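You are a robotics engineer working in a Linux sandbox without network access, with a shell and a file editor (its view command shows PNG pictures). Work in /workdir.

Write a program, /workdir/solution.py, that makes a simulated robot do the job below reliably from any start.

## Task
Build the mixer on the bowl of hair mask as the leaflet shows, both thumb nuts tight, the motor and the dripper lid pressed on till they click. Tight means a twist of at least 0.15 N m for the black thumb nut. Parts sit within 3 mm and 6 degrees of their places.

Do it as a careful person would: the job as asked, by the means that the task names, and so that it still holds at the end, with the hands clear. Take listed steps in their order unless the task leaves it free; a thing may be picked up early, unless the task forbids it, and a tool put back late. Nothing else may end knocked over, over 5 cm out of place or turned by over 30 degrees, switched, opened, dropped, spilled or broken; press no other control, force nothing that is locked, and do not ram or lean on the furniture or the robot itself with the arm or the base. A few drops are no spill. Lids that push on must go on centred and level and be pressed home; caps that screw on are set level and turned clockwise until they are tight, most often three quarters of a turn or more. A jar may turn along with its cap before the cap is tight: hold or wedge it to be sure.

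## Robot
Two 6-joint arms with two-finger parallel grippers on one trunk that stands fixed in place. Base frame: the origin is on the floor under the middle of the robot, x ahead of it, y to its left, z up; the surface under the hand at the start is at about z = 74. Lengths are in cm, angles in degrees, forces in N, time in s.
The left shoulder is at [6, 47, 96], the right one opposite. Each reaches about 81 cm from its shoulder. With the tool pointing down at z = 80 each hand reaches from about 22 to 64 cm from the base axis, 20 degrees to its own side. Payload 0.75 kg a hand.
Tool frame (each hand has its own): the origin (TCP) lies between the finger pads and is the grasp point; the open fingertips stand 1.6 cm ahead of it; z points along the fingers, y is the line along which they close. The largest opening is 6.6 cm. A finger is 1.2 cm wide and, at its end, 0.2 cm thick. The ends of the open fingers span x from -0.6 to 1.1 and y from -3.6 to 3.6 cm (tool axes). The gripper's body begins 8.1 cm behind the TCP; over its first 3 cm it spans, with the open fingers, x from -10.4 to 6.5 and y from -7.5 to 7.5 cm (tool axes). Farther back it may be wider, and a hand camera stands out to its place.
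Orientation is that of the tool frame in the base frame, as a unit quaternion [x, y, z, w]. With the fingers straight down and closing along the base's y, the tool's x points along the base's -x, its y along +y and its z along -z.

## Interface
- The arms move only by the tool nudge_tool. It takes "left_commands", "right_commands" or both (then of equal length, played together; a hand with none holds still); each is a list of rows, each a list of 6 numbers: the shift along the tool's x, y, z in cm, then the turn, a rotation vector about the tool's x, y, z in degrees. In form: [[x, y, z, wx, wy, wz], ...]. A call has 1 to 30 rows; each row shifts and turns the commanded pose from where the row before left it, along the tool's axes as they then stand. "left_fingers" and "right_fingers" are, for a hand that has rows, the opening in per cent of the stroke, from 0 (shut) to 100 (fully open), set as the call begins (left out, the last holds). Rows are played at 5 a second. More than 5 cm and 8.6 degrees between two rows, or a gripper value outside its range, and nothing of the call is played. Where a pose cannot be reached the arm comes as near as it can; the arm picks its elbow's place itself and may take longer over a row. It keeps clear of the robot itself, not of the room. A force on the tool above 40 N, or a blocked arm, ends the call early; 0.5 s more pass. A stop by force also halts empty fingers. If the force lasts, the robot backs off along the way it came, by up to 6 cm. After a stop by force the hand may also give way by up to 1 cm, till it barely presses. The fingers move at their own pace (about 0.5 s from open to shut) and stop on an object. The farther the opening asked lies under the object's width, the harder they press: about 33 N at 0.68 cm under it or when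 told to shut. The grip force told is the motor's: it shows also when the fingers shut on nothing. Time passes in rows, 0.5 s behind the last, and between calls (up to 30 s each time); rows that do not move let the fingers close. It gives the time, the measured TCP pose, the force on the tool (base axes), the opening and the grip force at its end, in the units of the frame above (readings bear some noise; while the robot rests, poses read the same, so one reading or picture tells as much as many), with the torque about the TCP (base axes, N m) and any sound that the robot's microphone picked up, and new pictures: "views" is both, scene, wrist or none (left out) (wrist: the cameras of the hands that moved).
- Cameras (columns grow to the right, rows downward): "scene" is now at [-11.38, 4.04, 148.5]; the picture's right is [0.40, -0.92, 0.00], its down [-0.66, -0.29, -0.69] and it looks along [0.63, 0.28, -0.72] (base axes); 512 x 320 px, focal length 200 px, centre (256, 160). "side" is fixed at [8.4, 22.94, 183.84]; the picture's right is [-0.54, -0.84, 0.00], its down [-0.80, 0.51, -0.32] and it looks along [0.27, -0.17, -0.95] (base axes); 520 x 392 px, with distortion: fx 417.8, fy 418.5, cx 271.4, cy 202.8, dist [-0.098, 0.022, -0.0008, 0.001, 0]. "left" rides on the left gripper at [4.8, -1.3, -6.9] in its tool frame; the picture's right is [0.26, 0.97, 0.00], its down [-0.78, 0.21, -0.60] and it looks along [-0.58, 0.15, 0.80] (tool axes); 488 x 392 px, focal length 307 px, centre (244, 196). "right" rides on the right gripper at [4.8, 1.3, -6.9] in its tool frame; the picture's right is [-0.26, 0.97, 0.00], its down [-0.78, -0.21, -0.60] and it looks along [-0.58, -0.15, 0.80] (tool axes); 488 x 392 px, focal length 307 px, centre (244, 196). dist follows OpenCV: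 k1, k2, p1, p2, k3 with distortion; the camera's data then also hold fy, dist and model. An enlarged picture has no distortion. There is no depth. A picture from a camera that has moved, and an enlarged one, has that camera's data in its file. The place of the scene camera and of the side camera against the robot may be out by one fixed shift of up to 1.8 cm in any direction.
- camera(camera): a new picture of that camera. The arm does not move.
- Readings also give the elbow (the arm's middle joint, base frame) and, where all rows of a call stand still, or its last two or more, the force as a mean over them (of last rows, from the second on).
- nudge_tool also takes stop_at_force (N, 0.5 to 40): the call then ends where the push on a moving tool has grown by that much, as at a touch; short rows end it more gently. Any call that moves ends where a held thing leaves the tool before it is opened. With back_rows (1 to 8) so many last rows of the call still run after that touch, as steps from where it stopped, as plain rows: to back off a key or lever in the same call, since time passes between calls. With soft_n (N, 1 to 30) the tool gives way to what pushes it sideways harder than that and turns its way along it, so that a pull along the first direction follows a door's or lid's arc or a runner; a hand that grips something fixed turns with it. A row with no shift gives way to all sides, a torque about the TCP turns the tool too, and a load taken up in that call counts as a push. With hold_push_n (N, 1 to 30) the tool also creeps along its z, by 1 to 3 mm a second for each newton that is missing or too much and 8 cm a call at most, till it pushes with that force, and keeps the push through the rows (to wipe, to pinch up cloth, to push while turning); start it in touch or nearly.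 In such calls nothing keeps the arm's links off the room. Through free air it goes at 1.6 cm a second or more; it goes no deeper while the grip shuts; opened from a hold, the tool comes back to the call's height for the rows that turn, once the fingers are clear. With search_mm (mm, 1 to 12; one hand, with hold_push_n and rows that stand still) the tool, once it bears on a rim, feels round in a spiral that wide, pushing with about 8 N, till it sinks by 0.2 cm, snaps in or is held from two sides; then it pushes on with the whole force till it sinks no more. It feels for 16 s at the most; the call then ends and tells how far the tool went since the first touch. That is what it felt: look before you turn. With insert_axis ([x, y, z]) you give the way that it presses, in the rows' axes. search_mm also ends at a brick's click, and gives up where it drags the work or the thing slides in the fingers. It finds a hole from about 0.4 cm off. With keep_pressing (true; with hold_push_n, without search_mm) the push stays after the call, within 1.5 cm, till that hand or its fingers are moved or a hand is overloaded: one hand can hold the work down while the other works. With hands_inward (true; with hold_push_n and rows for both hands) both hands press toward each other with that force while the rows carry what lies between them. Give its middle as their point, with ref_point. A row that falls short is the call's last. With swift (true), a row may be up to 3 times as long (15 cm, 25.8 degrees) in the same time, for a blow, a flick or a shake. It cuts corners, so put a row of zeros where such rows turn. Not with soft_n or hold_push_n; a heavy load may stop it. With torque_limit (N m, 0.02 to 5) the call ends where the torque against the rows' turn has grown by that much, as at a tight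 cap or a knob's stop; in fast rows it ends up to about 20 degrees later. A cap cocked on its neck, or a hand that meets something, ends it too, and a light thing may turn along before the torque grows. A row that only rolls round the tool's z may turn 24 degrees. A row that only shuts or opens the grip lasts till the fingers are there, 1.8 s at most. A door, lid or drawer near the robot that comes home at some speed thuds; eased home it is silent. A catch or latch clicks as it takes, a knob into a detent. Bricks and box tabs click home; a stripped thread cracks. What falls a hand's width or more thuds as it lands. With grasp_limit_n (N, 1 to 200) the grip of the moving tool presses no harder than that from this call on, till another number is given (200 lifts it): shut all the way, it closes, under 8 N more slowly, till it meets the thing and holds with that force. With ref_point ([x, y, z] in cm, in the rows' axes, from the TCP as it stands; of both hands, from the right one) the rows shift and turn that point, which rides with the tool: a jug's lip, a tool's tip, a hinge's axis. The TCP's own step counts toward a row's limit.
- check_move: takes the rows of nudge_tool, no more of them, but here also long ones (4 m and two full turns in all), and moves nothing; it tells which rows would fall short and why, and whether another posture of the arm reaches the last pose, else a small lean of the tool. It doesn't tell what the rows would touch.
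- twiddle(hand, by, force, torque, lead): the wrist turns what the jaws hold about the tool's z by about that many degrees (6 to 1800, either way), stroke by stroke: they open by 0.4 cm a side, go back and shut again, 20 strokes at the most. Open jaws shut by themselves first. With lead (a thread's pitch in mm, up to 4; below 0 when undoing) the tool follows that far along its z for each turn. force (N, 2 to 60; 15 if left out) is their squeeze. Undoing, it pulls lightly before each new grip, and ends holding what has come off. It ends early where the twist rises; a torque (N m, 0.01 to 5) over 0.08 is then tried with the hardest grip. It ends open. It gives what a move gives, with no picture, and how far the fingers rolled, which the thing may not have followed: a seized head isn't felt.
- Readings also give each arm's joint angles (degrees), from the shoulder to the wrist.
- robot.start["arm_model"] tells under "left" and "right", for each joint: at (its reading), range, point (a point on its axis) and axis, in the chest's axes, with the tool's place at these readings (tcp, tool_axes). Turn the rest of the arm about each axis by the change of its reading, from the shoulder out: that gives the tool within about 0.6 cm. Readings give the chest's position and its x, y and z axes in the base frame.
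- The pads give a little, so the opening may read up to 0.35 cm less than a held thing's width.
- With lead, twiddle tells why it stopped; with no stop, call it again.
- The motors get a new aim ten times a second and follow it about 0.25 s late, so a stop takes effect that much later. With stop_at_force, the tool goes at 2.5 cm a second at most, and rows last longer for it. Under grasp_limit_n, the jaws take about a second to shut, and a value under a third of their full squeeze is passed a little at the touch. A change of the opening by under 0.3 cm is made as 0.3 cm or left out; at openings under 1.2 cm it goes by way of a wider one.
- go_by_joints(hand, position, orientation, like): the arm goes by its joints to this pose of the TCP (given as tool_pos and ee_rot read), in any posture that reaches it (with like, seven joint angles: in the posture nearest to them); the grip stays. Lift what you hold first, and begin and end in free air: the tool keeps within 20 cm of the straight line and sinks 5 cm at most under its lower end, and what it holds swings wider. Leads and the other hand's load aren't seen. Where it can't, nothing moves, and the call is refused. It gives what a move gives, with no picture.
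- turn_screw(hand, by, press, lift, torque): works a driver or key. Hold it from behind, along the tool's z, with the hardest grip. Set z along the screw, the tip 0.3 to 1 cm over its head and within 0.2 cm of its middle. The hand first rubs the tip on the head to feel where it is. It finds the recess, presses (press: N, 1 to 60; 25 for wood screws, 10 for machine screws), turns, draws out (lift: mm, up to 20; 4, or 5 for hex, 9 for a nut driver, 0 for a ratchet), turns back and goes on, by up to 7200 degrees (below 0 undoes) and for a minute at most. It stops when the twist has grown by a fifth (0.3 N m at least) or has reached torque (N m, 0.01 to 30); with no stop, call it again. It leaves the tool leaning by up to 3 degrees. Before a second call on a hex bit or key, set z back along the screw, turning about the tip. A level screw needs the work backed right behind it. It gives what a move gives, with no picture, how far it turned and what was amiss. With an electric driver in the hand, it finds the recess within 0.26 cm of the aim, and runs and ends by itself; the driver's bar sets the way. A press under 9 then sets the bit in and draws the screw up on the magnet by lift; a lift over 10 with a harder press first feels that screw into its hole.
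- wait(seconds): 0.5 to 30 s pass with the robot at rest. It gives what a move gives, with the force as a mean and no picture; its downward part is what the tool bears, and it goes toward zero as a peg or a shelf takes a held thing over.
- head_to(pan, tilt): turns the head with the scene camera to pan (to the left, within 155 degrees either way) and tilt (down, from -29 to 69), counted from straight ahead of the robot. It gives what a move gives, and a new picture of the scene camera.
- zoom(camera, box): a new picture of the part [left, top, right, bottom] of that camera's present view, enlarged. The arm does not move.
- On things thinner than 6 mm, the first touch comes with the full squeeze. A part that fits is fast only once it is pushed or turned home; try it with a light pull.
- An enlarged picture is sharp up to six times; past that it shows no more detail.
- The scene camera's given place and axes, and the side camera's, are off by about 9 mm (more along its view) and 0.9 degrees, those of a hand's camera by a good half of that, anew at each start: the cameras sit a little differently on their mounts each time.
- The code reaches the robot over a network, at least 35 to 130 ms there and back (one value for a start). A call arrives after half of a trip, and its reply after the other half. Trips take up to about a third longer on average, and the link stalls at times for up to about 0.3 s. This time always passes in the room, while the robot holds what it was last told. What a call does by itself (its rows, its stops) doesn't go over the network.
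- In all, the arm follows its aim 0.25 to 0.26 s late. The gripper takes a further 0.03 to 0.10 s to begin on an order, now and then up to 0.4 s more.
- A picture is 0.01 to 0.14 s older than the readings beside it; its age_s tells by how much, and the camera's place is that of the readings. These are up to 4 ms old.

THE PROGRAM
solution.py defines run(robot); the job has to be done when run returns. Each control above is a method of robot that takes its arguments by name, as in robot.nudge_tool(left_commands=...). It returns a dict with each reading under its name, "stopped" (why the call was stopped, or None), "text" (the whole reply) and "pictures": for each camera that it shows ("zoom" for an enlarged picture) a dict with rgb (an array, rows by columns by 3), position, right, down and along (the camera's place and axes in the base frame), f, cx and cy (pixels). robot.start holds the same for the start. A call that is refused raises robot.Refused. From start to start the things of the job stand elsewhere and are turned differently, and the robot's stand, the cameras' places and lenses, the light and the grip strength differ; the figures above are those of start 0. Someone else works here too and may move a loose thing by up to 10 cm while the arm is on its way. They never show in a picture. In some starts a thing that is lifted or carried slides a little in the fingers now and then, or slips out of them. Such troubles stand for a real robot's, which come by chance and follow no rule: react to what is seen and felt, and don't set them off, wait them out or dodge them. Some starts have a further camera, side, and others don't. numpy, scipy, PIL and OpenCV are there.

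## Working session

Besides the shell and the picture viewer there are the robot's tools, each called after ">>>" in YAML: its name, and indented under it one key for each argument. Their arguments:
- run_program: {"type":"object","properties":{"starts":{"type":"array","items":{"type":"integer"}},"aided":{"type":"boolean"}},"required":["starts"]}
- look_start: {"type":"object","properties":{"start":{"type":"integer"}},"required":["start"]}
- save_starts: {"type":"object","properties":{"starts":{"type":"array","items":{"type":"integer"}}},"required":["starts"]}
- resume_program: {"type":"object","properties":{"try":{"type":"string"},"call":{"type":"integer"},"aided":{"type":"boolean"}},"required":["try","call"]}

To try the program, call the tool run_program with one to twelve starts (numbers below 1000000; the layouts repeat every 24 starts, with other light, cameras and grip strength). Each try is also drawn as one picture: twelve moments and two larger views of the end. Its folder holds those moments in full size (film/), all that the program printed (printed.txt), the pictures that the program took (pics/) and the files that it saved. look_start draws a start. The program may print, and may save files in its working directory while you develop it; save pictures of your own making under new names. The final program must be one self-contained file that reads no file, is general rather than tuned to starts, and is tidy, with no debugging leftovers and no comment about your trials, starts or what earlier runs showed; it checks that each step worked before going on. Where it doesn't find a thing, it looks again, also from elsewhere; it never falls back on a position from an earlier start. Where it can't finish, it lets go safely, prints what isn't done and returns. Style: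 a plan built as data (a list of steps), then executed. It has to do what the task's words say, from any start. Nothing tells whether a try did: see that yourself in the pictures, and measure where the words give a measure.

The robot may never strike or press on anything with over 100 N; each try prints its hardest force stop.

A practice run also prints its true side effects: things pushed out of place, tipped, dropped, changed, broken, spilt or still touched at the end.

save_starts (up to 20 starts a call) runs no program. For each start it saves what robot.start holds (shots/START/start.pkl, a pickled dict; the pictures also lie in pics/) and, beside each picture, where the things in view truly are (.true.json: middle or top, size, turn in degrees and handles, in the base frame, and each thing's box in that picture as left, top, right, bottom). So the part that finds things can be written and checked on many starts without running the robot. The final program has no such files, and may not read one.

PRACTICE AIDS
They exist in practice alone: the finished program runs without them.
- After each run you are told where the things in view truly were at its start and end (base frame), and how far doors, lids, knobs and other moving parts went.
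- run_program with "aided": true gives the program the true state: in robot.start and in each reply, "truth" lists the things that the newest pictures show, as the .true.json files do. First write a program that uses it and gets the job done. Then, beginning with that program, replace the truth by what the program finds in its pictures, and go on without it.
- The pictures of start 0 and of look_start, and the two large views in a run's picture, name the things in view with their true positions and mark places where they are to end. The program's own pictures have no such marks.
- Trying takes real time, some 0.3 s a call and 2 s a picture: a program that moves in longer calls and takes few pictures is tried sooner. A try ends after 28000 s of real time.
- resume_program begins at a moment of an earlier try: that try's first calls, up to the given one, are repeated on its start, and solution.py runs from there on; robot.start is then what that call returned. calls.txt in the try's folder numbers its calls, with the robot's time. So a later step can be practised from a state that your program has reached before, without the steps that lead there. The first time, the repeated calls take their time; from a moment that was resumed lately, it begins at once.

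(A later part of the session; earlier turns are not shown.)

```bash
cd /workdir; cat src/d_view.py src/e_belief.py src/f_arm.py
```

```text
# ---------------------------------------------------------------- pictures and edge fitting


class View:
    """One picture, the frame of its camera and the bodies that may stand in its way."""

    def __init__(self, picture, frame, screens=()):
        self.rgb = np.asarray(picture["rgb"])
        self.f, self.centre = float(picture["f"]), np.array([picture["cx"], picture["cy"]], float) - 0.5
        self.size = np.array(self.rgb.shape[1::-1])
        self.frame, self.screens = frame, list(screens)
        self.tensors, self.maps = {}, {}

    @property
    def eye(self):
        return self.frame[:3, 3]

    def project(self, points):
        local = (np.asarray(points, float) - self.eye) @ self.frame[:3, :3]
        return local[..., :2] / np.maximum(local[..., 2:], 0.1) * self.f + self.centre

    def rays(self, pixels):
        flat = (np.atleast_2d(pixels) - self.centre) / self.f
        return unit(np.c_[flat, np.ones(len(flat))]) @ self.frame[:3, :3].T

    def on_level(self, pixel, z):
        ray = self.rays(pixel)[0]
        return self.eye + ray * (z - self.eye[2]) / min(ray[2], -0.05)

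    def holds(self, pixels, margin=3):
        return ((pixels > margin) & (pixels < self.size - 1 - margin)).all(-1)

    def scale(self, point):
        """Pixels to the centimetre at a point."""
        return self.f / max((point - self.eye) @ self.frame[:3, 2], 1.0)

    def tensor(self, blur):
        """Products of the colour gradients, in units of the picture's grain."""
        if blur not in self.tensors:
            image = cv2.GaussianBlur(np.sqrt(self.rgb.astype(np.float32) + 8), (0, 0), blur)
            grey = image.mean(2, keepdims=True)
            image = 1.6 * image - 0.6 * grey
            gx, gy = cv2.Sobel(image, cv2.CV_32F, 1, 0), cv2.Sobel(image, cv2.CV_32F, 0, 1)
            tensor = np.dstack([cv2.transform(p, np.ones((1, 3))) for p in (gx * gx, gx * gy, gy * gy)])
            grain = max(float(np.percentile((tensor[::3, ::3, 0] + tensor[::3, ::3, 2]), 40)), 0.02 / blur ** 2)
            self.tensors[blur] = tensor / grain
        return self.tensors[blur]

    def outline(self, shape, frame, count=400):
        """The shape's edges that the camera sees: points, pixels, normals in the picture, weights."""
        spacing = max(shape.radius * 16 / count, 2.0 / self.scale(carry(frame, shape.centre)))
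        points, along, weights = shape.edges(carry(inverse(frame), self.eye), spacing)
        points, along = carry(frame, points), along @ frame[:3, :3].T
        pixels = self.project(points)
        keep = self.holds(pixels)
        points, along, weights, pixels = points[keep], along[keep], weights[keep], pixels[keep]
        if len(points):
            tangent = self.project(points + 0.01 * along) - pixels
            weights = weights * np.minimum(np.linalg.norm(tangent, axis=1) / (0.007 * self.scale(points.mean(0))), 1)
            normals = unit(tangent)[:, ::-1] * (1, -1)
            far = np.linalg.norm(points - self.eye, axis=1)
            aside = [self.rays(pixels + side * 0.012 * self.f / far[:, None] * normals) for side in (1, -1)]
            own = depth_along([(shape, frame)], self.eye, np.vstack(aside)).reshape(2, -1).max(0)
            keep = (own > far - 0.06) & (depth_along(self.screens, self.eye, self.rays(pixels)) > far - 0.1)
            return points[keep], pixels[keep], normals[keep], weights[keep]
        return points, pixels, pixels, weights

    def ridges(self, pixels, normals, reach, blur):
        """Edge strength (0 to 1) and place of the edges met along each normal."""
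        offsets = np.arange(-np.ceil(reach / blur) - 1, np.ceil(reach / blur) + 2) * blur
        spots = (pixels[:, None] + offsets[:, None] * normals[:, None]).astype(np.float32)
        xx, xy, yy = np.moveaxis(cv2.remap(self.tensor(blur), spots, None, cv2.INTER_LINEAR), 2, 0)
        nx, ny = normals[:, :1], normals[:, 1:]
        across = np.maximum(xx * nx * nx + 2 * xy * nx * ny + yy * ny * ny, 0)
        slope = np.sqrt(across)
        before, here, after = slope[:, :-2], slope[:, 1:-1], slope[:, 2:]
        strength = (across / (across + 30) * (across / (xx + yy + 1e-6)) ** 6)[:, 1:-1]
        fine = np.clip(0.5 * (before - after) / np.minimum(before - 2 * here + after, -1e-6), -0.5, 0.5)
        return np.where((here > before) & (here >= after), strength, 0), offsets[1:-1] + fine * blur

    def edge_maps(self, stride):
        """For each of eight directions, how near each place of a coarse grid is to an edge of that direction."""
        if stride not in self.maps:
            xx, xy, yy = np.moveaxis(self.tensor(1.0 if stride < 3 else 2.0), 2, 0)
            maps = []
            for angle in np.radians(np.arange(8) * 22.5):
                c, s = np.float32([np.cos(angle), np.sin(angle)])
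                across = np.maximum(xx * (c * c) + xy * (2 * c * s) + yy * (s * s), 0)
                share = np.square(across / (xx + yy + 1e-6))
                strength = cv2.GaussianBlur(across / (across + 60) * share * share, (0, 0), 0.6 * stride)
                maps.append(strength[::stride, ::stride])
            maps = np.array(maps)
            self.maps[stride] = maps - 0.5 * maps.mean(0)
        return self.maps[stride]

    def slide(self, shape, frame, radius, stride):
        """Slides the shape's outline over the picture, by up to radius pixels. Gives the best match and its frame."""
        _, pixels, normals, weights = self.outline(shape, frame, 110)
        if len(pixels) < 10:
            return 0.0, frame
        maps, span = self.edge_maps(stride), int(radius / stride) + 1
        x, y = np.round(pixels / stride).astype(int).T
        left, top, right, bottom = x.min() - span, y.min() - span, x.max() + span + 1, y.max() + span + 1
        patch = np.zeros((8, bottom - top, right - left), np.float32)
        inside = maps[:, max(top, 0):bottom, max(left, 0):right]
        patch[:, max(-top, 0):, max(-left, 0):][:, :inside.shape[1], :inside.shape[2]] = inside
        bins = np.round(np.degrees(np.arctan2(normals[:, 1], normals[:, 0])) / 22.5).astype(int) % 8
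        votes = np.zeros((2 * span + 1, 2 * span + 1), np.float32)
        for k, i, j, weight in zip(bins, y - span - top, x - span - left, np.float32(weights)):
            votes += weight * patch[k, i:i + 2 * span + 1, j:j + 2 * span + 1]
        best = np.array(np.unravel_index(votes.argmax(), votes.shape))[::-1]
        centre = carry(frame, shape.centre)
        ray = self.rays(self.project(centre) + stride * (best - span))[0]
        return float(votes.max() / (weights.sum() + 3)), nudged(frame, np.r_[0, 0, 0, turn_between(centre - self.eye, ray)], self.eye)

    def slopes(self, points, pixels, normals, pivot):
        """Pixels that each edge point moves along its normal for a shift (cm) and turn (degrees)."""
        depth = (points - self.eye) @ self.frame[:3, 2]
        local = np.c_[normals, -(normals * (pixels - self.centre)).sum(1) / self.f] * (self.f / depth)[:, None]
        push = local @ self.frame[:3, :3].T
        return np.c_[push, np.radians(cross(points - pivot, push))]


@dataclass
class Fit:
    frame: np.ndarray
    score: float = 0.0
    seen: float = 0.0
    spread: np.ndarray = field(default_factory=lambda: np.eye(6) * 100)


def firmness(position, angle, axes=np.eye(3)):
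    """Information matrix of a guess that is good to so many cm and degrees along the given axes."""
    both = np.kron(np.eye(2), axes)
    return both @ np.diag(1 / np.r_[np.broadcast_to(position, 3), np.broadcast_to(angle, 3)] ** 2) @ both.T


def fit_edges(views, shape, frame, firm, reaches=(8, 4, 2), guess=None, pivot=None, count=400):
    """Moves the shape until its edges lie on the pictures' edges, held to the guess by firm."""
    guess = frame if guess is None else guess
    local = shape.centre if pivot is None else pivot
    for reach in reaches:
        centre, rows = carry(frame, local), []
        for view in views:
            points, pixels, normals, weights = view.outline(shape, frame, count)
            if len(points):
                rows.append((view.slopes(points, pixels, normals, centre), weights,
                             *view.ridges(pixels, normals, reach, 2.0 if reach > 9 else 1.0)))
        if not rows:
            return Fit(frame)
        slopes, weights, strength, place = (np.concatenate(column) for column in zip(*rows))
        step, away = np.zeros(6), difference(frame, guess, local)
        share = weights * min(1.0, 80 / weights.sum())
        for width in np.geomspace(0.6 * reach, max(0.25 * reach, 0.6), 5):
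            pull = strength * np.exp(-0.5 * ((place - (slopes @ step)[:, None]) / width) ** 2)
            total = pull.sum(1)
            trust = share * total / (total + 0.15) / max(0.5 * width, 0.5) ** 2
            information = slopes.T @ (slopes * trust[:, None]) + firm
            aim = (pull * place).sum(1) / (total + 1e-9)
            step = np.linalg.solve(information, slopes.T @ (trust * aim) - firm @ away)
        frame = nudged(frame, step, centre)
    match = (strength * np.exp(-0.5 * ((place - (slopes @ step)[:, None]) / 0.9) ** 2)).max(1)
    return Fit(frame, float(match @ weights / weights.sum()), float(weights.sum()), np.linalg.inv(information))


# ---------------------------------------------------------------- what is known, and how well


def doubt(position, angle, axes=np.eye(3)):
    """Covariance of a frame that is good to so many cm and degrees along the given axes."""
    both = np.kron(np.eye(2), axes)
    return both @ np.diag(np.r_[np.broadcast_to(position, 3), np.broadcast_to(angle, 3)] ** 2.0) @ both.T


class Belief:
    """One Kalman filter over the arms' errors, the cameras' mounts and the places of all things."""

    SIZE = 6 * 40

    def __init__(self):
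        self.nodes, self.cov = [], np.zeros((self.SIZE, self.SIZE))

    def enrol(self, node):
        self.nodes.append(node)
        return slice(6 * len(self.nodes) - 6, 6 * len(self.nodes))

    def reset(self, node, spread):
        self.cov[node.slot] = self.cov[:, node.slot] = 0
        self.cov[node.slot, node.slot] = spread

    def absorb(self, slopes, before, step, after):
        """Takes in that slopes @ state, known to within before, turned out to be step to within after."""
        gain = self.cov @ slopes.T @ np.linalg.inv(before)
        for node, change in zip(self.nodes, (gain @ step).reshape(-1, 6)):
            node.correct(change)
        self.cov -= gain @ (before - after) @ gain.T
        self.cov = (self.cov + self.cov.T) / 2


class Node:
    """An uncertain frame that rides on its parent, or stands in the room."""

    def __init__(self, belief, parent, local, spread):
        self.belief, self.slot = belief, belief.enrol(self)
        self.attach(parent, local, spread)

    def attach(self, parent, local, spread):
        self.parent, self.local = parent, local
        self.belief.reset(self, spread)

    @property
    def frame(self):
        return self.local if self.parent is None else self.parent.frame @ self.local

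    def loosen(self, position, angle):
        """Allows for an unseen movement; the figures are along the room's axes."""
        self.belief.cov[self.slot, self.slot] += doubt(position, angle, self.frame[:3, :3].T)

    def correct(self, change):
        self.local = self.local @ make_frame(rotation_of(change[3:]), change[:3])

    def own_motion(self, pivot):
        frame = self.frame
        axes = frame[:3, :3]
        return np.block([[axes, np.radians(cross(axes.T, pivot - frame[:3, 3])).T], [np.zeros((3, 3)), axes]])

    def motion(self, pivot):
        """How the body point at pivot shifts and turns with each figure of the belief."""
        slopes = np.zeros((6, Belief.SIZE)) if self.parent is None else self.parent.motion(pivot)
        slopes[:, self.slot] = self.own_motion(pivot)
        return slopes


class Thing(Node):
    def __init__(self, belief, kind, frame, spread):
        super().__init__(belief, None, frame, spread)
        self.kind = kind

    def stir(self, position, angle):
        """Allows for the ways in which it may have moved: along what carries it, or between the pads."""
        if isinstance(self.parent, Arm):
            back = inverse(self.local)
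            lever = np.block([[np.eye(3), np.radians(cross(np.eye(3), -carry(back, PAD))).T], [np.zeros((3, 3)), np.eye(3)]])
            spread = doubt(position * np.array([1, 0.4, 1]), angle * np.array([0.6, 1, 0.6]), back[:3, :3])
            self.belief.cov[self.slot, self.slot] += lever @ spread @ lever.T
        elif self.parent is None:
            self.loosen(position * np.array([1, 1, 0.15]), angle * np.array([0.05, 0.05, 1]))
        else:
            self.loosen(0.5 * position * np.array([1, 1, 0.5]), angle * np.array([0.2, 0.2, 0.5]))
            self.parent.stir(0.7 * position, 0.7 * angle)

    @property
    def root(self):
        return self.parent.root if isinstance(self.parent, Thing) else self

    @property
    def body(self):
        return self.kind.shape, self.frame

    @property
    def centre(self):
        return carry(self.frame, self.kind.shape.centre)


# ---------------------------------------------------------------- an arm

LOWEST = np.array([-100.0, -60.0, 20.0, -168.0, 12.0, -168.0])
HIGHEST = np.array([150.0, 68.0, 150.0, 168.0, 123.0, 168.0])
FRICTION = np.array([0.17, 0.58, 0.35, 0.15, 0.22, 0.18])   # degrees by which each joint trails its aim
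STIFFNESS = np.array([43.0, 265.0, 227.0, 10.4, 37.0, 10.4])   # N m to the radian
FLANGE = shift(20) @ turn(1, 90)
UPPER_ARM = np.hypot(6, 30)
REACH = 58.0   # from the shoulder to the wrist, with the elbow not quite straight
STILL = [0.0] * 6


def linkage(mirror, joints):
    """Frames of the six joints and of the tool, for one posture or a stack of them."""
    q = np.moveaxis(joints, -1, 0)
    waist = shift(6, -47 * mirror, 96) @ turn(2, mirror * q[0])
    shoulder = waist @ turn(1, q[1])
    elbow = shoulder @ shift(6, 0, 30) @ turn(1, q[2] - 90)
    forearm = elbow @ shift(30) @ turn(0, mirror * q[3])
    wrist = forearm @ turn(1, q[4])
    roll = wrist @ turn(0, mirror * q[5])
    return waist, shoulder, elbow, forearm, wrist, roll, roll @ FLANGE


def postures(mirror, tools):
    """Joint angles that give the tool frames. Where a frame is too far, the elbow comes out straight."""
    x, y, z = np.moveaxis(tools[..., :3, 3] - 20 * tools[..., :3, 2] - (6, -47 * mirror, 96), -1, 0)
    heading, span = np.degrees(np.arctan2(y, x)), np.sqrt(x * x + y * y + z * z)
    lift = np.degrees(np.arccos(np.clip((UPPER_ARM ** 2 + span ** 2 - 900) / (2 * UPPER_ARM * span), -1, 1)))
    fold = np.degrees(np.arccos(np.clip((UPPER_ARM ** 2 + 900 - span ** 2) / (60 * UPPER_ARM), -1, 1)))
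    kink = np.degrees(np.arctan2(6, 30))
    shoulder, elbow = np.degrees(np.arctan2(np.hypot(x, y), z)) - lift - kink, 180 - fold + kink
    rest = turn(1, 90 - shoulder - elbow) @ turn(2, -heading) @ tools @ turn(1, -90)
    forearm, roll = np.arctan2(rest[..., 1, 0], -rest[..., 2, 0]), np.arctan2(rest[..., 0, 1], rest[..., 0, 2])
    wrist = np.arccos(np.clip(rest[..., 0, 0], -1, 1))
    return np.stack([mirror * heading, shoulder, elbow, *np.degrees([mirror * forearm, wrist, mirror * roll])], -1)


def strain(joints):
    """How awkward each posture is; infinite beyond the joints' ranges or with the wrist at the trunk."""
    waist, shoulder, elbow = np.radians(np.moveaxis(joints[..., :3], -1, 0))
    wrist_x = 6 + np.cos(waist) * (6 * np.cos(shoulder) + 30 * np.sin(shoulder) + 30 * np.sin(shoulder + elbow))
    room = np.minimum(joints - LOWEST, HIGHEST - joints) / (20, 10, 25, 25, 22, 25)
    room = np.concatenate([room, (wrist_x[..., None] - 22.5) / 5], -1)
    cost = 2 * (np.maximum(1 - room, 0) ** 2).sum(-1) + (joints[..., 3] / 120) ** 2 + (joints[..., 5] / 400) ** 2
    return np.where(room.min(-1) > 0, cost, np.inf)


def camera_frame(picture):
    u, _, v = np.linalg.svd(np.array([picture["right"], picture["down"], picture["along"]], float).T)
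    return make_frame(u @ v, picture["position"])


class Arm(Node):
    """An arm as the node of its true tool frame: its six unknowns are the errors of its joints' readings."""

    def __init__(self, robot, belief, side):
        self.robot, self.side, self.mirror = robot, side, 1 if side == "right" else -1
        self.belief, self.slot, self.errors = belief, belief.enrol(self), np.zeros(6)
        belief.reset(self, np.diag([1.0, 1.2, 1.2, 2.5, 2.0, 3.0]) ** 2)
        self.foot = shift(6, -47 * self.mirror, 96)
        self.parent = Node(belief, None, self.foot, doubt(0.2, 0.2))
        self.note(robot.start)
        self.aim, self.droop, self.load = self.joints.copy(), np.array([0.05, -0.35, -0.1, 0.0, 0.0, 0.1]), None
        self.adrift, self.heard, self.mate = True, "", None
        self.lens = inverse(linkage(self.mirror, self.joints)[-1]) @ camera_frame(robot.start["pictures"][side])
        self.camera = Node(belief, self, self.lens, doubt(0.4, 0.45))

    # where it is

    def note(self, reply):
        tool = make_frame(Rotation.from_quat(reply[self.side + "_ee_rot"]).as_matrix(), reply[self.side + "_tool_pos"])
        self.joints, self.gap = postures(self.mirror, tool), float(reply[self.side + "_finger_gap"])
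        self.reply = reply

    def note_picture(self, picture):
        self.joints = postures(self.mirror, camera_frame(picture) @ inverse(self.lens))

    def correct(self, change):
        self.errors = self.errors + change

    def links(self, joints):
        stand = self.parent.local @ inverse(self.foot)
        return [stand @ frame for frame in linkage(self.mirror, joints + self.errors)]

    def tool_at(self, joints):
        return self.links(joints)[-1]

    def solve(self, tools):
        return postures(self.mirror, self.foot @ inverse(self.parent.local) @ tools) - self.errors

    @property
    def frame(self):
        return self.tool_at(self.joints)

    @property
    def body(self):
        return hand_shape(round(self.gap, 1)), self.frame

    def own_motion(self, pivot):
        links = np.array(self.links(self.joints)[:6])
        axes = links[np.arange(6), :3, [2, 1, 1, 0, 1, 0]] * np.where([1, 0, 0, 1, 0, 1], self.mirror, 1)[:, None]
        return np.vstack([np.radians(cross(axes, pivot - links[:, :3, 3])).T, axes.T])

    def limb_balls(self, joints):
        """Balls along the upper arm and the forearm."""
        _, shoulder, elbow, wrist = (frame[..., None, :3, 3] for frame in self.links(joints)[:4])
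        share = np.linspace(0, 1, 7)[:, None]
        middles = np.concatenate([shoulder + share * (elbow - shoulder), elbow + share * (wrist - elbow)], -2)
        return np.concatenate([middles, np.full(middles.shape[:-1] + (1,), 4.5)], -1)

    def raised(self, joints, height):
        """The posture with the tool so much higher, drawn in as far as the reach asks."""
        tool = shift(z=height) @ self.tool_at(joints)
        wrist = carry(tool, (0, 0, -20)) - self.foot[:3, 3]
        spare = np.sqrt(max(REACH ** 2 - wrist[2] ** 2, 1)) / length(wrist[:2])
        return self.solve(shift(*wrist[:2] * min(spare - 1, 0)) @ tool) if height else joints

    # how it moves

    def call(self, control, **arguments):
        reply = getattr(self.robot, control)(**arguments)
        self.note(reply)
        self.mate.note(reply)
        return reply

    def rows(self, aims, pace):
        """Rows that lead the commanded pose through the aims, joint by joint in step."""
        corners = np.vstack([self.aim, aims])
        fine = np.vstack([np.linspace(a, b, 20, endpoint=False) for a, b in zip(corners, corners[1:])] + [corners[-1]])
        tools = linkage(self.mirror, fine)[-1]
        steps = inverse(tools[:-1]) @ tools[1:]
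        effort = np.maximum.reduce([np.linalg.norm(steps[:, :3, 3], axis=1) / 3.5, np.linalg.norm(vector_of(steps[:, :3, :3]), axis=1) / 6.5,
                                    np.abs(np.diff(fine, axis=0)).max(1) / 12]) / pace
        done = np.r_[0, np.cumsum(effort + 1e-9)]
        share = np.linspace(0, 1, int(np.ceil(1.25 * done[-1])) + 1)[1:]
        marks = (share - 0.25 * np.sin(2 * np.pi * share) / (2 * np.pi)) * done[-1]
        stops = np.array([np.interp(marks, done, column) for column in fine.T]).T
        tools = linkage(self.mirror, np.vstack([self.aim, stops]))[-1]
        steps = inverse(tools[:-1]) @ tools[1:]
        return np.c_[steps[:, :3, 3], vector_of(steps[:, :3, :3])].tolist()

    def play(self, rows, gap=None, **options):
        """Sends rows. Returns why they were cut short, if they were."""
        if gap is not None:
            options[self.side + "_fingers"] = float(np.clip(100 * gap / STROKE, 0, 100))
        self.heard = ""
        for first in range(0, len(rows), 30):
            self.call("nudge_tool", **{self.side + "_commands": rows[first:first + 30]}, **options)
            self.heard += self.reply["text"]
            if self.reply["stopped"]:
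                return self.reply["stopped"]
        return None

    def send(self, aims, pace=1.0, rest=0, **options):
        stopped = self.play(self.rows(aims, pace) + [STILL] * rest, **options)
        self.aim = self.joints if stopped else np.array(aims[-1])
        self.adrift = self.adrift or bool(stopped)
        return stopped

    def follow(self, path, pace=1.0, rest=1, free=True, **options):
        """Goes through postures, with each joint's aim set ahead by its friction. In free air it learns the droop."""
        start = at = self.joints
        aims, way = [self.aim], np.zeros(6)
        for joints in path:
            moving = np.abs(joints - at) > 0.04
            way = np.where(moving, np.sign(joints - at), way)
            if len(aims) == 1:
                aims.append(np.where(moving, at + self.droop + 0.8 * way * FRICTION, self.aim))
            aims.append(np.where(moving, joints + self.droop + way * FRICTION, aims[-1]))
            at = np.where(moving, joints, at)
        stopped = self.send(aims[1:], pace, rest, **options)
        if not stopped and np.abs(at - self.joints).max() > 8:
            self.adrift, stopped = True, "fell short"
        if free and not stopped:
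            miss = np.clip(at - self.joints, -0.6, 0.6)
            self.droop += np.where(np.abs(self.joints - start) > 0.1, 0.5, 0.25) * np.abs(way) * miss
        return stopped

    def line(self, goal, step=1.0):
        """Postures along the straight way from where the tool is to a goal frame."""
        start = self.frame
        way = difference(goal, start)
        count = int(max(length(way[:3]) / step, length(way[3:]) / 5)) + 1
        return self.solve(np.array([nudged(start, way * k / count) for k in range(1, count + 1)]))

    def glide(self, goal, pace=0.5, **options):
        return self.follow(self.line(goal), pace, **options)

    def settle(self, goal, point=(0, 0, 0), within=0.05, tries=3):
        """Corrects the pose until a point of the tool is over its place. Returns how far off it stays."""
        for _ in range(tries):
            miss = difference(goal, self.frame, point)
            if length(miss[:2]) < within and abs(miss[2]) < 3 * within and length(miss[3:]) < 16 * within:
                break
            self.glide(goal)
        return length(difference(goal, self.frame, point)[:3])

    def press(self, goal, way, force, point=(0, 0, 0), **options):
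        """Aims at a goal, and so far beyond it that a blocked tool pushes along way with the force (N)."""
        joints = self.solve(goal)
        direction = np.sign(self.solve(shift(*way) @ goal) - joints)
        torque = np.degrees(self.own_motion(carry(self.frame, point))[:3].T) @ way * force / 100
        ahead = np.where(np.abs(self.solve(shift(*way) @ goal) - joints) > 0.1, direction * FRICTION, 0)
        return self.send([joints + self.droop + ahead + np.degrees(torque / STIFFNESS)], 0.25, 1, **options)

    def relax(self):
        return self.send([self.joints + self.droop], 0.5)

    def anchor(self):
        """After a stop the commanded pose is not known exactly: sets it anew. For free air only."""
        if self.adrift:
            tool = linkage(self.mirror, self.joints)[-1]
            self.aim, self.adrift = self.joints, False
            with suppress(self.robot.Refused):
                self.call("go_by_joints", hand=self.side, position=tool[:3, 3].tolist(), like=np.insert(self.joints, 2, 0).tolist(),
                          orientation=Rotation.from_matrix(tool[:3, :3]).as_quat().tolist())

    @property
    def push(self):
        """The upward force on the tool."""
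        return self.reply[self.side + "_force"][2]

    def fingers(self, gap, **options):
        return self.play([STILL] * 3, gap, **options)
```

```bash
cd /workdir; cat src/g_grips.py src/h_bench.py src/i_ways.py
```

```text
# ---------------------------------------------------------------- ways to hold a part

SPINS = turn(2, np.arange(0, 360, 15))
LEEWAY = 0.5   # between each open finger and the part


def spread_balls(frames, balls):
    """The balls as each of the frames carries them."""
    middles = balls[:, :3] @ np.swapaxes(frames[..., :3, :3], -1, -2) + frames[..., None, :3, 3]
    return np.concatenate([middles, np.broadcast_to(balls[:, 3:], middles.shape[:-1] + (1,))], -1)


def room_for(balls, bodies, limit=1.0):
    """For each set of balls, its least distance from the bodies, up to a limit."""
    flat = balls.reshape(-1, 4)
    gap = np.full(len(flat), limit)
    if len(flat):
        low, high = flat[:, :3].min(0) - 6, flat[:, :3].max(0) + 6
        for shape, frame in bodies:
            centre = carry(frame, shape.centre)
            if (centre + shape.radius > low).all() and (centre - shape.radius < high).all():
                local = carry(inverse(frame), flat[:, :3])
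                near = (np.abs(local - shape.centre) - shape.half).max(1) < flat[:, 3] + limit
                if near.any():
                    gap[near] = np.minimum(gap[near], shape.distance(local[near]) - flat[near, 3])
    return gap.reshape(balls.shape[:-1]).min(-1)


def opening(width):
    return round(min(width + 2 * LEEWAY, STROKE), 1)


def bite(holds, handle, low, high):
    """How long a piece of a band lies between the pads."""
    x, _, z, _ = np.moveaxis(spread_balls(holds, np.array([(*handle, height, 0) for height in np.linspace(low, high, 60)])), -1, 0)
    back = TIP - z
    return (high - low) * np.mean((back > 0.05) & (back < 1.8) & (x > -0.12 - 0.36 * back) & (x < 0.8 + 0.2 * back), -1)


@dataclass
class Grips:
    """All ways to hold a kind of part: holds[k, s] is the part's frame in the tool's, for grip k at spin s."""

    holds: np.ndarray
    width: np.ndarray
    cost: np.ndarray


def holds_on(kind, band, pitch, spin):
    """A few good holds on one band of a part at one pitch, each with the length that it grasps."""
    radius, low, high = band
    long = high - low > 2.5
    heights = np.linspace(low + 0.8, high - 0.8, 3) if long else np.linspace(low + 0.2, high - 0.2, 5)
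    across = 0.0 if kind is NUT and pitch == 0 else 0.3
    holds = np.array([shift(across, 0, depth) @ turn(1, 180 + pitch) @ spin @ shift(-kind.handle[0], -kind.handle[1], -height)
                      for height in heights for depth in ((0.7,) if long or kind.keyed else (0.7, 0.9, 1.1, 1.3))])
    grasped, body = bite(holds, kind.handle, low, high), [(kind.shape, shift())]
    shut = spread_balls(inverse(holds), hand_balls(round(2 * radius + 0.4, 1)))
    wide = spread_balls(inverse(holds)[:, None] @ [shift(), shift(z=-1.5)], hand_balls(opening(2 * radius)))
    good = (grasped > 0.42) & (room_for(shut, body) > 0.15) & (room_for(wide, body).min(1) > 0.15)
    holds, grasped = holds[good], grasped[good]
    if long or not good.any():
        return zip(holds, grasped)
    tips = (inverse(holds) @ (0.35, 0, TIP, 1))[:, 2]
    shallow = tips * np.cos(np.radians(pitch))
    best = [(grasped + 0.01 * shallow).argmax(), (np.minimum(grasped, 0.6) + 0.1 * shallow).argmax(), tips.argmax(), tips.argmin()]
    best = list(set(best[:1 if kind.keyed else 4 if 45 < abs(pitch) < 135 else 2] + [shallow.argmax()] * (not kind.keyed)))
    return zip(holds[best], grasped[best])


@cache
def grips_of(kind):
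    found = []
    pitches, spins = (range(-60, 61, 15), SPINS) if kind.keyed else (range(-165, 181, 15), SPINS[:1])
    for band, pitch, spin in product(kind.bands, pitches, spins):
        for hold, grasped in holds_on(kind, band, pitch, spin):
            lever = carry(hold, kind.shape.centre) - PAD
            cost = 1.0 / grasped + kind.heft * length(lever) + 0.15 * abs(lever[0]) * kind.keyed
            found.append(([hold] if kind.keyed else hold @ SPINS, 2 * band[0], cost))
    return Grips(*map(np.array, zip(*found)))


def room_to_pass(grips, hold, width, stride):
    """For each grip and every so many of its spins, how well a second hand clears the one that has the part."""
    tools = hold @ inverse(grips.holds[:, ::stride])
    room, hand = np.zeros(tools.shape[:2]), [(hand_shape(round(width + LEEWAY, 1)), shift())]
    for other in np.unique(grips.width):
        facing = (tools[..., 2, 2] < 0.05) & (grips.width == other)[:, None]
        room[facing] = room_for(spread_balls(tools[facing], hand_balls(round(other + LEEWAY, 1))), hand, 0.8)
    return room


def pinch_cost(room, least=0.1):
    return np.where(room > least, 0.3 / np.maximum(room, least), np.inf)


@cache
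def passes_of(kind):
    """The cost of passing a part from each grip to each other grip."""
    grips = grips_of(kind)
    if kind.keyed:
        return np.full((len(grips.width),) * 2, np.inf)
    return np.array([pinch_cost(room_to_pass(grips, holds[0], width, 6).max(1), 0.2) for holds, width in zip(grips.holds, grips.width)])


# ---------------------------------------------------------------- the bench: what stands where, and looking at it

PICTURE = np.array([488.0, 392.0])
WRIST_FOCUS = 306.6
TABLE = (Shape(box((20, 130), (-120, 130), (60, TABLE_Z))), shift())


class Mishap(Exception):
    """A step went wrong in a way that another try may mend."""


@cache
def filling_of(kind):
    """Balls that fill a part, for keeping it clear of things while it is carried."""
    shape, size = kind.shape, max(kind.shape.radius / 6, 0.5)
    grid = np.array(list(product(*[fill(c - h, c + h, 0.7 * size) for c, h in zip(shape.centre, shape.half)])))
    inside = grid[shape.distance(grid) < 0.5 * size]
    return np.c_[inside, np.full(len(inside), 0.7 * size)]


class Bench:
    def __init__(self, robot):
        self.robot, self.belief = robot, Belief()
        self.left, self.right = self.arms = [Arm(robot, self.belief, side) for side in ("left", "right")]
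        self.left.mate, self.right.mate = self.right, self.left
        self.things, self.boards, self.fixtures, self.fitted = [], [], [], {}

    @property
    def bowl(self):
        return self.fitted["bowl"]

    def bodies(self, *without):
        """Everything that a hand must keep clear of, but for what the hands carry."""
        return [t.body for t in self.things if t not in without and t.parent not in self.arms] + self.boards + self.fixtures + [TABLE]

    # looking

    def snap(self, arm, things=(), most=5.0):
        """A picture from the hand's camera, enlarged so far that the things still fit in."""
        middle, half = PICTURE / 2, PICTURE / 2
        if things:
            pixels = []
            for thing in things:
                local = carry(inverse(arm.camera.frame) @ thing.frame, thing.kind.shape.hull)
                unsure = self.unsureness(arm, thing, thing.centre)[1]
                margin = 6 + 2.5 * np.sqrt(np.trace(unsure[:3, :3]) / 2) * WRIST_FOCUS / max(local[:, 2].min(), 4)
                flat = local[:, :2] / np.maximum(local[:, 2:], 1) * WRIST_FOCUS + PICTURE / 2
                pixels += [flat.min(0) - margin, flat.max(0) + margin]
            low, high = np.clip([np.min(pixels, 0), np.max(pixels, 0)], 0, PICTURE)
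            half = PICTURE / 2 * np.clip(((high - low) / PICTURE).max(), 1 / most, 1)
            middle = np.clip((low + high) / 2, half, PICTURE - half)
        picture = self.robot.zoom(camera=arm.side, box=np.r_[middle - half, middle + half].tolist())["pictures"]["zoom"]
        arm.note_picture(picture)
        return View(picture, arm.camera.frame)

    def unsureness(self, arm, node, pivot, across=np.inf):
        """How a node moves against the hand's camera with the belief's figures, and the covariance of that.

        The fewer pixels the node spans, the less its size in the picture tells about its distance."""
        slopes = node.motion(pivot) - arm.camera.motion(pivot)
        ray = pivot - arm.camera.frame[:3, 3]
        jitter = doubt((0.015, 0.015, (0.004 + 1.2 / across) * length(ray)), 0.15, rotation_of(turn_between(UP, ray)))
        return slopes, slopes @ self.belief.cov @ slopes.T + jitter

    def match(self, view, kind, frame, unsure):
        """The best fit of a part's edges within its uncertainty."""
        shape, firm = kind.shape, np.linalg.inv(unsure)
        axis, scale = frame[:3, 2], view.scale(carry(frame, shape.centre))
        sideways = np.sqrt(np.linalg.eigvalsh(view.frame[:3, :2].T @ unsure[:3, :3] @ view.frame[:3, :2])[-1])
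        spin = np.sqrt(axis @ unsure[3:, 3:] @ axis)
        lean = np.sqrt(max(np.trace(unsure[3:, 3:]) - spin ** 2, 0) / 2)
        pace = min(kind.period / 3, 40 / shape.half[0]) if kind.period else 360
        count = int(min(2.5 * spin, kind.period / 2) / pace + 0.4)
        starts = [frame @ turn(2, k * pace) for k in range(-count, count + 1)]
        if lean > 8:
            leans = np.vstack([np.zeros((1, 2))] + [ring(15 * k, 6 * k) for k in range(1, int(lean / 7.5) + 1)])
            starts = [nudged(start, np.r_[0, 0, 0, frame[:3, :2] @ way], carry(frame, shape.centre)) for start in starts for way in leans]
        if 2.5 * sideways * scale > 8 or len(starts) > 5:
            stride = 2 if sideways * scale < 30 else 4
            starts = [found for _, found in sorted((view.slide(shape, start, 3 * sideways * scale, stride) for start in starts),
                                                   key=lambda slid: -slid[0])[:3]] + [frame]
        loose = scale * (min(sideways, 0.1) + np.radians(min(lean, 6)) * shape.radius + 0.01 * np.sqrt(np.trace(unsure[:3, :3])) * shape.radius)
        reaches = (20, 14, 8, 5, 3, 2) if loose > 10 else (12, 8, 4, 2) if loose > 4 else (7, 4, 2)
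        fits = [fit_edges([view], shape, start, firm, reaches, frame) for start in starts]
        away = [difference(fit.frame, frame, shape.centre) for fit in fits]
        return max(zip(fits, away), key=lambda pair: pair[0].score - 0.004 * pair[1] @ firm @ pair[1])[0]

    def measure(self, arm, view, thing):
        """Finds a thing in a picture and takes that into the belief. Gives None where too little of it can be seen."""
        view.frame = arm.camera.frame
        view.screens = [a.body for a in self.arms] + [t.body for t in self.things if t is not thing] + self.fixtures
        if view.outline(*thing.body)[3].sum() < 12:
            return None
        slopes, unsure = self.unsureness(arm, thing, thing.centre, 2 * thing.kind.shape.radius * view.scale(thing.centre))
        fit = self.match(view, thing.kind, thing.frame, unsure)
        step = difference(fit.frame, thing.frame, thing.kind.shape.centre)
        found = bool(fit.score > thing.kind.least and step @ np.linalg.solve(unsure, step) < 60)
        if found:
            self.belief.absorb(slopes, unsure, step, fit.spread)
        return found

    def measure_fingers(self, arm, view):
        """The fingers in a picture tell how the camera sits on the hand."""
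        shape, view.frame, view.screens = fingertips(round(arm.gap, 2)), arm.camera.frame, []
        slopes, unsure = self.unsureness(arm, arm, carry(arm.frame, shape.centre))
        fit = self.match(view, Kind("fingers", shape), arm.frame, unsure)
        if fit.score > 0.35:
            self.belief.absorb(slopes, unsure, difference(fit.frame, arm.frame, shape.centre), fit.spread)

    def find(self, arm, view, thing):
        """Measures a thing that may have moved, a little or else a good deal."""
        for position, angle in ((0.05, 1.0), (0.3, 4.0), (1.0, 12.0)):
            thing.stir(position, angle)
            found = self.measure(arm, view, thing)
            if found is not False:
                break
        return found

    def look(self, arm, thing, also=(), most=5.0):
        """Takes a picture of a thing and tells whether it was found. Other things in it are measured too."""
        view = self.snap(arm, [thing], most)
        found = self.find(arm, view, thing)
        for other in also:
            self.measure(arm, view, other)
        return found

    # moving about

    def clearance(self, arm, postures, gap=None, limit=3.0, without=()):
        """For each posture, how far the arm, its hand and its load stay from everything."""
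        balls = hand_balls(round(max(arm.gap, gap or 0), 1))
        if arm.load:
            balls = np.vstack([balls, spread_balls(arm.load.local, filling_of(arm.load.kind))])
        balls = np.concatenate([spread_balls(arm.tool_at(postures), balls), arm.limb_balls(postures)], -2)
        others = [arm.mate.body] + ([arm.mate.load.body] if arm.mate.load else [])
        limbs = arm.mate.limb_balls(arm.mate.joints)
        large = balls[..., balls.reshape(-1, balls.shape[-2], 4)[0, :, 3] > 2, None, :]
        apart = (np.linalg.norm(large[..., :3] - limbs[:, :3], axis=-1) - large[..., 3] - limbs[:, 3]).min((-1, -2))
        return np.minimum(room_for(balls, self.bodies(*without) + others, limit), apart)

    def route(self, arm, goal, gap=None):
        """Postures to pass on the way to a goal posture, and by how much that way falls short of a safe distance."""
        options = []
        for first, last in sorted(product((0, 6, 12, 20, 28), repeat=2), key=sum):
            corners = np.array([arm.joints, arm.raised(arm.joints, first), arm.raised(goal, last), goal])
            if np.isfinite(strain(corners[1:3][[first > 0, last > 0]])).all():
                counts = [int(np.abs(b - a) @ (0.5, 0.5, 0.4, 0.15, 0.2, 0.08)) + 1 for a, b in zip(corners, corners[1:])]
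                way = np.vstack([np.linspace(a, b, n, endpoint=False) for a, b, n in zip(corners, corners[1:], counts)] + [goal])
                room, tips = self.clearance(arm, way, gap), arm.tool_at(way)[:, :3, 3]
                ends = [room[k] + 0.25 * np.linalg.norm(tips - tips[k], axis=1) - 0.2 for k in (0, -1)]
                options.append(((np.minimum(np.minimum(*ends), 2.5) - room).max(), corners[1:]))
                if options[-1][0] <= 0:
                    break
        short, corners = min(options, key=lambda option: option[0])
        return corners, short

    def travel(self, arm, goal, gap=None, pace=1.2):
        """Takes the arm to a posture by a free way."""
        arm.anchor()
        corners, short = self.route(arm, goal, gap)
        if short > 1.5:
            raise Mishap(f"no free way for the {arm.side} arm")
        if arm.follow(corners, pace, 2, gap=gap):
            raise Mishap(f"the {arm.side} arm was stopped on its way")

    def vantages(self, arm, point, distance):
        """Postures from which the hand's camera sees a point well, the easiest first."""
        tools = np.array([turn(2, heading) @ turn(1, 180 + tilt) @ turn(2, roll - heading) for tilt in (0, 15, 30, 45, 60)
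                          for heading in range(0, 360, 45 if tilt else 360) for roll in range(0, 360, 30)])
        sight = carry(arm.lens, distance * unit(np.array([0, -0.25, 1])))
        tools[:, :3, 3] = point - tools[:, :3, :3] @ sight
        postures = arm.solve(tools)
        cost = strain(postures) + 4 * (1 + unit(point - (tools @ arm.lens)[:, :3, 3])[:, 2]) ** 2 + np.abs(postures - arm.joints)[:, 3:].max(1) / 400
        order = np.argsort(cost)[:min(np.isfinite(cost).sum(), 120)]
        return postures[order][self.clearance(arm, postures[order], STROKE, 4.0) > 3.5]

    def calibrate(self, arm, things):
        """Looks at things that stand flat from postures far apart, and so learns the errors of the arm and its camera."""
        taken, gaps = [], (6.6, 5.0, 3.6, 6.6, 4.3, 5.8, 6.6, 3.0)
        before = self.belief.cov.copy()
        for gap, thing in zip(gaps, things * len(gaps)):
            options = self.vantages(arm, thing.centre, 14 + 1.2 * thing.kind.shape.radius)
            if len(options):
                apart = np.min([np.linalg.norm((options - joints) * (1, 1, 1, 1, 1, 0.5), axis=1) for joints, *_ in taken] or [np.zeros(1)], 0)
                self.travel(arm, options[apart.argmax()], gap)
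                view = self.snap(arm)
                taken.append((arm.joints, arm.gap, view))
                self.take_in(arm, view, things)
        self.belief.cov = before
        for arm.joints, arm.gap, view in taken:
            self.take_in(arm, view, things)

    def take_in(self, arm, view, things):
        self.measure_fingers(arm, view)
        for thing in things:
            self.measure(arm, view, thing)
        view.tensors.clear()
        view.maps.clear()


# ---------------------------------------------------------------- ways to bring a part to its seat

BACK = 3.5          # how far the open hand stands back from a part before and after it holds it
LIFT = 3.0
PASS_COST = 5.0
STAGE_COST = 6.0


def reach_costs(bench, arm, thing, holds, widths, frame, rise):
    """What it costs to take or leave a part at a frame with each of the holds; infinite where it can't be done."""
    tools = frame @ inverse(holds)
    postures = arm.solve(np.array([tools, shift(z=rise) @ tools, tools @ shift(z=-BACK)]))
    cost = np.where(np.abs(postures - postures[0]).max((0, -1)) < 40, strain(postures).max(0), np.inf)
    bodies = bench.bodies(thing)
    for width in np.unique(widths):
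        open_hand, places = hand_balls(opening(width)), np.argwhere(np.isfinite(cost) & (widths == width)[:, None])
        for first in range(0, len(places), 150):
            some = tuple(places[first:first + 150].T)
            room = room_for(spread_balls(tools[some], open_hand), bodies)
            for moved in (tools[some] @ shift(z=-BACK / 2), tools[some] @ shift(z=-BACK), shift(z=rise / 2) @ tools[some]):
                free = room > 0.1
                room[free] = np.minimum(room[free], room_for(spread_balls(moved[free], open_hand), bodies))
            cost[some] += pinch_cost(room)
    return cost


def cheapest(costs):
    return np.unravel_index(np.argmin(costs), np.shape(costs))


def free_spots(bench, thing, count=4):
    """Level places within both arms' reach where a part can stand upright for a while."""
    shape, spots = thing.kind.shape, []
    known = np.vstack([carry(frame, body.hull)[:, :2] for body, frame in bench.boards + [bench.bowl.body]])
    planes = ConvexHull(known).equations
    foot = np.c_[shape.hull[:, :2] * (1 + 0.6 / shape.half[0]), np.zeros(len(shape.hull))][::1 + len(shape.hull) // 60]
    others = [body for body in bench.bodies(thing) if body is not TABLE and not any(body is board for board in bench.boards)]
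    for x, y, yaw in product(np.arange(24, 58, 1.5), np.arange(-20, 21, 1.5), range(0, 360, 45) if thing.kind.keyed else (0,)):
        far = max(length(arm.foot[:2, 3] - (x, y)) for arm in bench.arms)
        frame = shift(x, y, BOARD_Z - 0.1) @ turn(2, yaw) @ shift(*-shape.centre[:2])
        rim = carry(frame, foot)
        if far < 68 and (planes @ (x, y, 1)).max() < -0.5 * shape.half[0]:
            on = [board.distance(carry(inverse(place), rim)) < 0 for board, place in bench.boards]
            if any(part.all() for part in on) or not np.any(on):
                frame[2, 3] = BOARD_Z if np.any(on) else TABLE_Z
                room = room_for(spread_balls(frame, filling_of(thing.kind)), others, 4.0)
                if room > 1.0:
                    spots.append((far - 1.5 * room, frame))
    chosen = []
    for _, frame in sorted(spots, key=lambda spot: spot[0]):
        if all(length(difference(frame, other) * (1, 1, 1, 0, 0, 0.04)) > 4 for other in chosen):
            chosen.append(frame)
    return chosen[:count]


class Ways:
    """For each arm and grip, the cost of the rest of a part's way: straight to its seat, by the other hand, or by a stop on the bench."""

    def __init__(self, bench, thing, step):
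        self.bench, self.thing, self.step, self.grips = bench, thing, step, grips_of(thing.kind)
        self.rest = {arm: self.seat_costs(arm, self.grips.holds, self.grips.width).min((0, 2)) for arm in bench.arms}
        self.spots = None

    def costs_at(self, arm, frame, holds=None):
        widths = self.grips.width if holds is None else np.array([arm.width])
        return reach_costs(self.bench, arm, self.thing, self.grips.holds if holds is None else holds, widths, frame, LIFT)

    def seat_costs(self, arm, holds, widths):
        base, slant = self.bench.fitted[self.step.base].frame, np.degrees(np.arccos(np.clip(-holds[:, :1, 2, 2], -1, 1)))
        usable = slant[:, 0] < self.step.slant
        costs = np.full((len(self.step.seats),) + holds.shape[:2], np.inf)
        for cost, seat in zip(costs, self.step.seats):
            if usable.any():
                cost[usable] = reach_costs(self.bench, arm, self.thing, holds[usable], widths[usable], base @ seat, self.step.entry + 2)
        return costs + 2 * (slant / max(self.step.slant, 30)) ** 2

    def widen(self):
        """Takes in the ways that need more than one grip."""
        if self.spots is None:
            arms, passes = self.bench.arms, passes_of(self.thing.kind)
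            frames = free_spots(self.bench, self.thing) if self.thing.kind.stands else []
            stops = [{arm: self.costs_at(arm, frame).min(1) for arm in arms} for frame in frames]
            for _ in range(3):
                onward = [STAGE_COST + min((stop[arm] + self.grips.cost + self.rest[arm]).min() for arm in arms) for stop in stops]
                for arm in arms:
                    passed = PASS_COST + (passes + self.grips.cost + self.rest[arm.mate]).min(1)
                    self.rest[arm] = np.min([self.rest[arm], passed, *[stop[arm] + rest for stop, rest in zip(stops, onward)]], 0)
            self.spots = list(zip(frames, onward))

    def first_grip(self):
        """The arm, the hold and the width with which to take the part from where it is."""
        taking = [self.costs_at(arm, self.thing.frame) + self.grips.cost[:, None] for arm in self.bench.arms]
        for _ in range(2):
            costs = np.array([cost + self.rest[arm][:, None] for cost, arm in zip(taking, self.bench.arms)])
            if costs.min() > PASS_COST + 3:
                self.widen()
        if np.isinf(costs.min()):
            raise Mishap(f"no way to take the {self.thing.kind.name}")
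        side, grip, spin = cheapest(costs)
        return self.bench.arms[side], self.grips.holds[grip, spin], self.grips.width[grip]

    def next_move(self, arm):
        """What the arm that holds the part does next: ("fit", seat), ("stage", frame) or ("pass", holds and widths)."""
        spins = SPINS[:1] if self.thing.kind.keyed else SPINS
        holds = (self.thing.local @ spins)[None]
        costs = self.seat_costs(arm, holds, np.array([arm.width]))[:, 0]
        seat, spin = cheapest(costs)
        moves = [(costs.min(), "fit", self.step.seats[seat] @ spins[spin].T)]
        if costs.min() > PASS_COST + 3:
            self.widen()
            for frame, onward in self.spots:
                costs = self.costs_at(arm, frame, holds)[0]
                moves.append((costs.min() + onward, "stage", frame @ spins[costs.argmin()].T))
            if not self.thing.kind.keyed:
                costs = pinch_cost(room_to_pass(self.grips, self.thing.local, arm.width, 2))
                costs += (self.grips.cost + self.rest[arm.mate])[:, None]
                best = [np.unravel_index(k, costs.shape) for k in np.argsort(costs, None)[:8] if np.isfinite(costs.flat[k])]
                moves.append((costs.min() + PASS_COST, "pass", [(self.grips.holds[k, 2 * s], self.grips.width[k]) for k, s in best]))
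        cost, *move = min(moves, key=lambda option: option[0])
        if np.isinf(cost):
            raise Mishap(f"no way to bring the {self.thing.kind.name} to its place")
        return move
```

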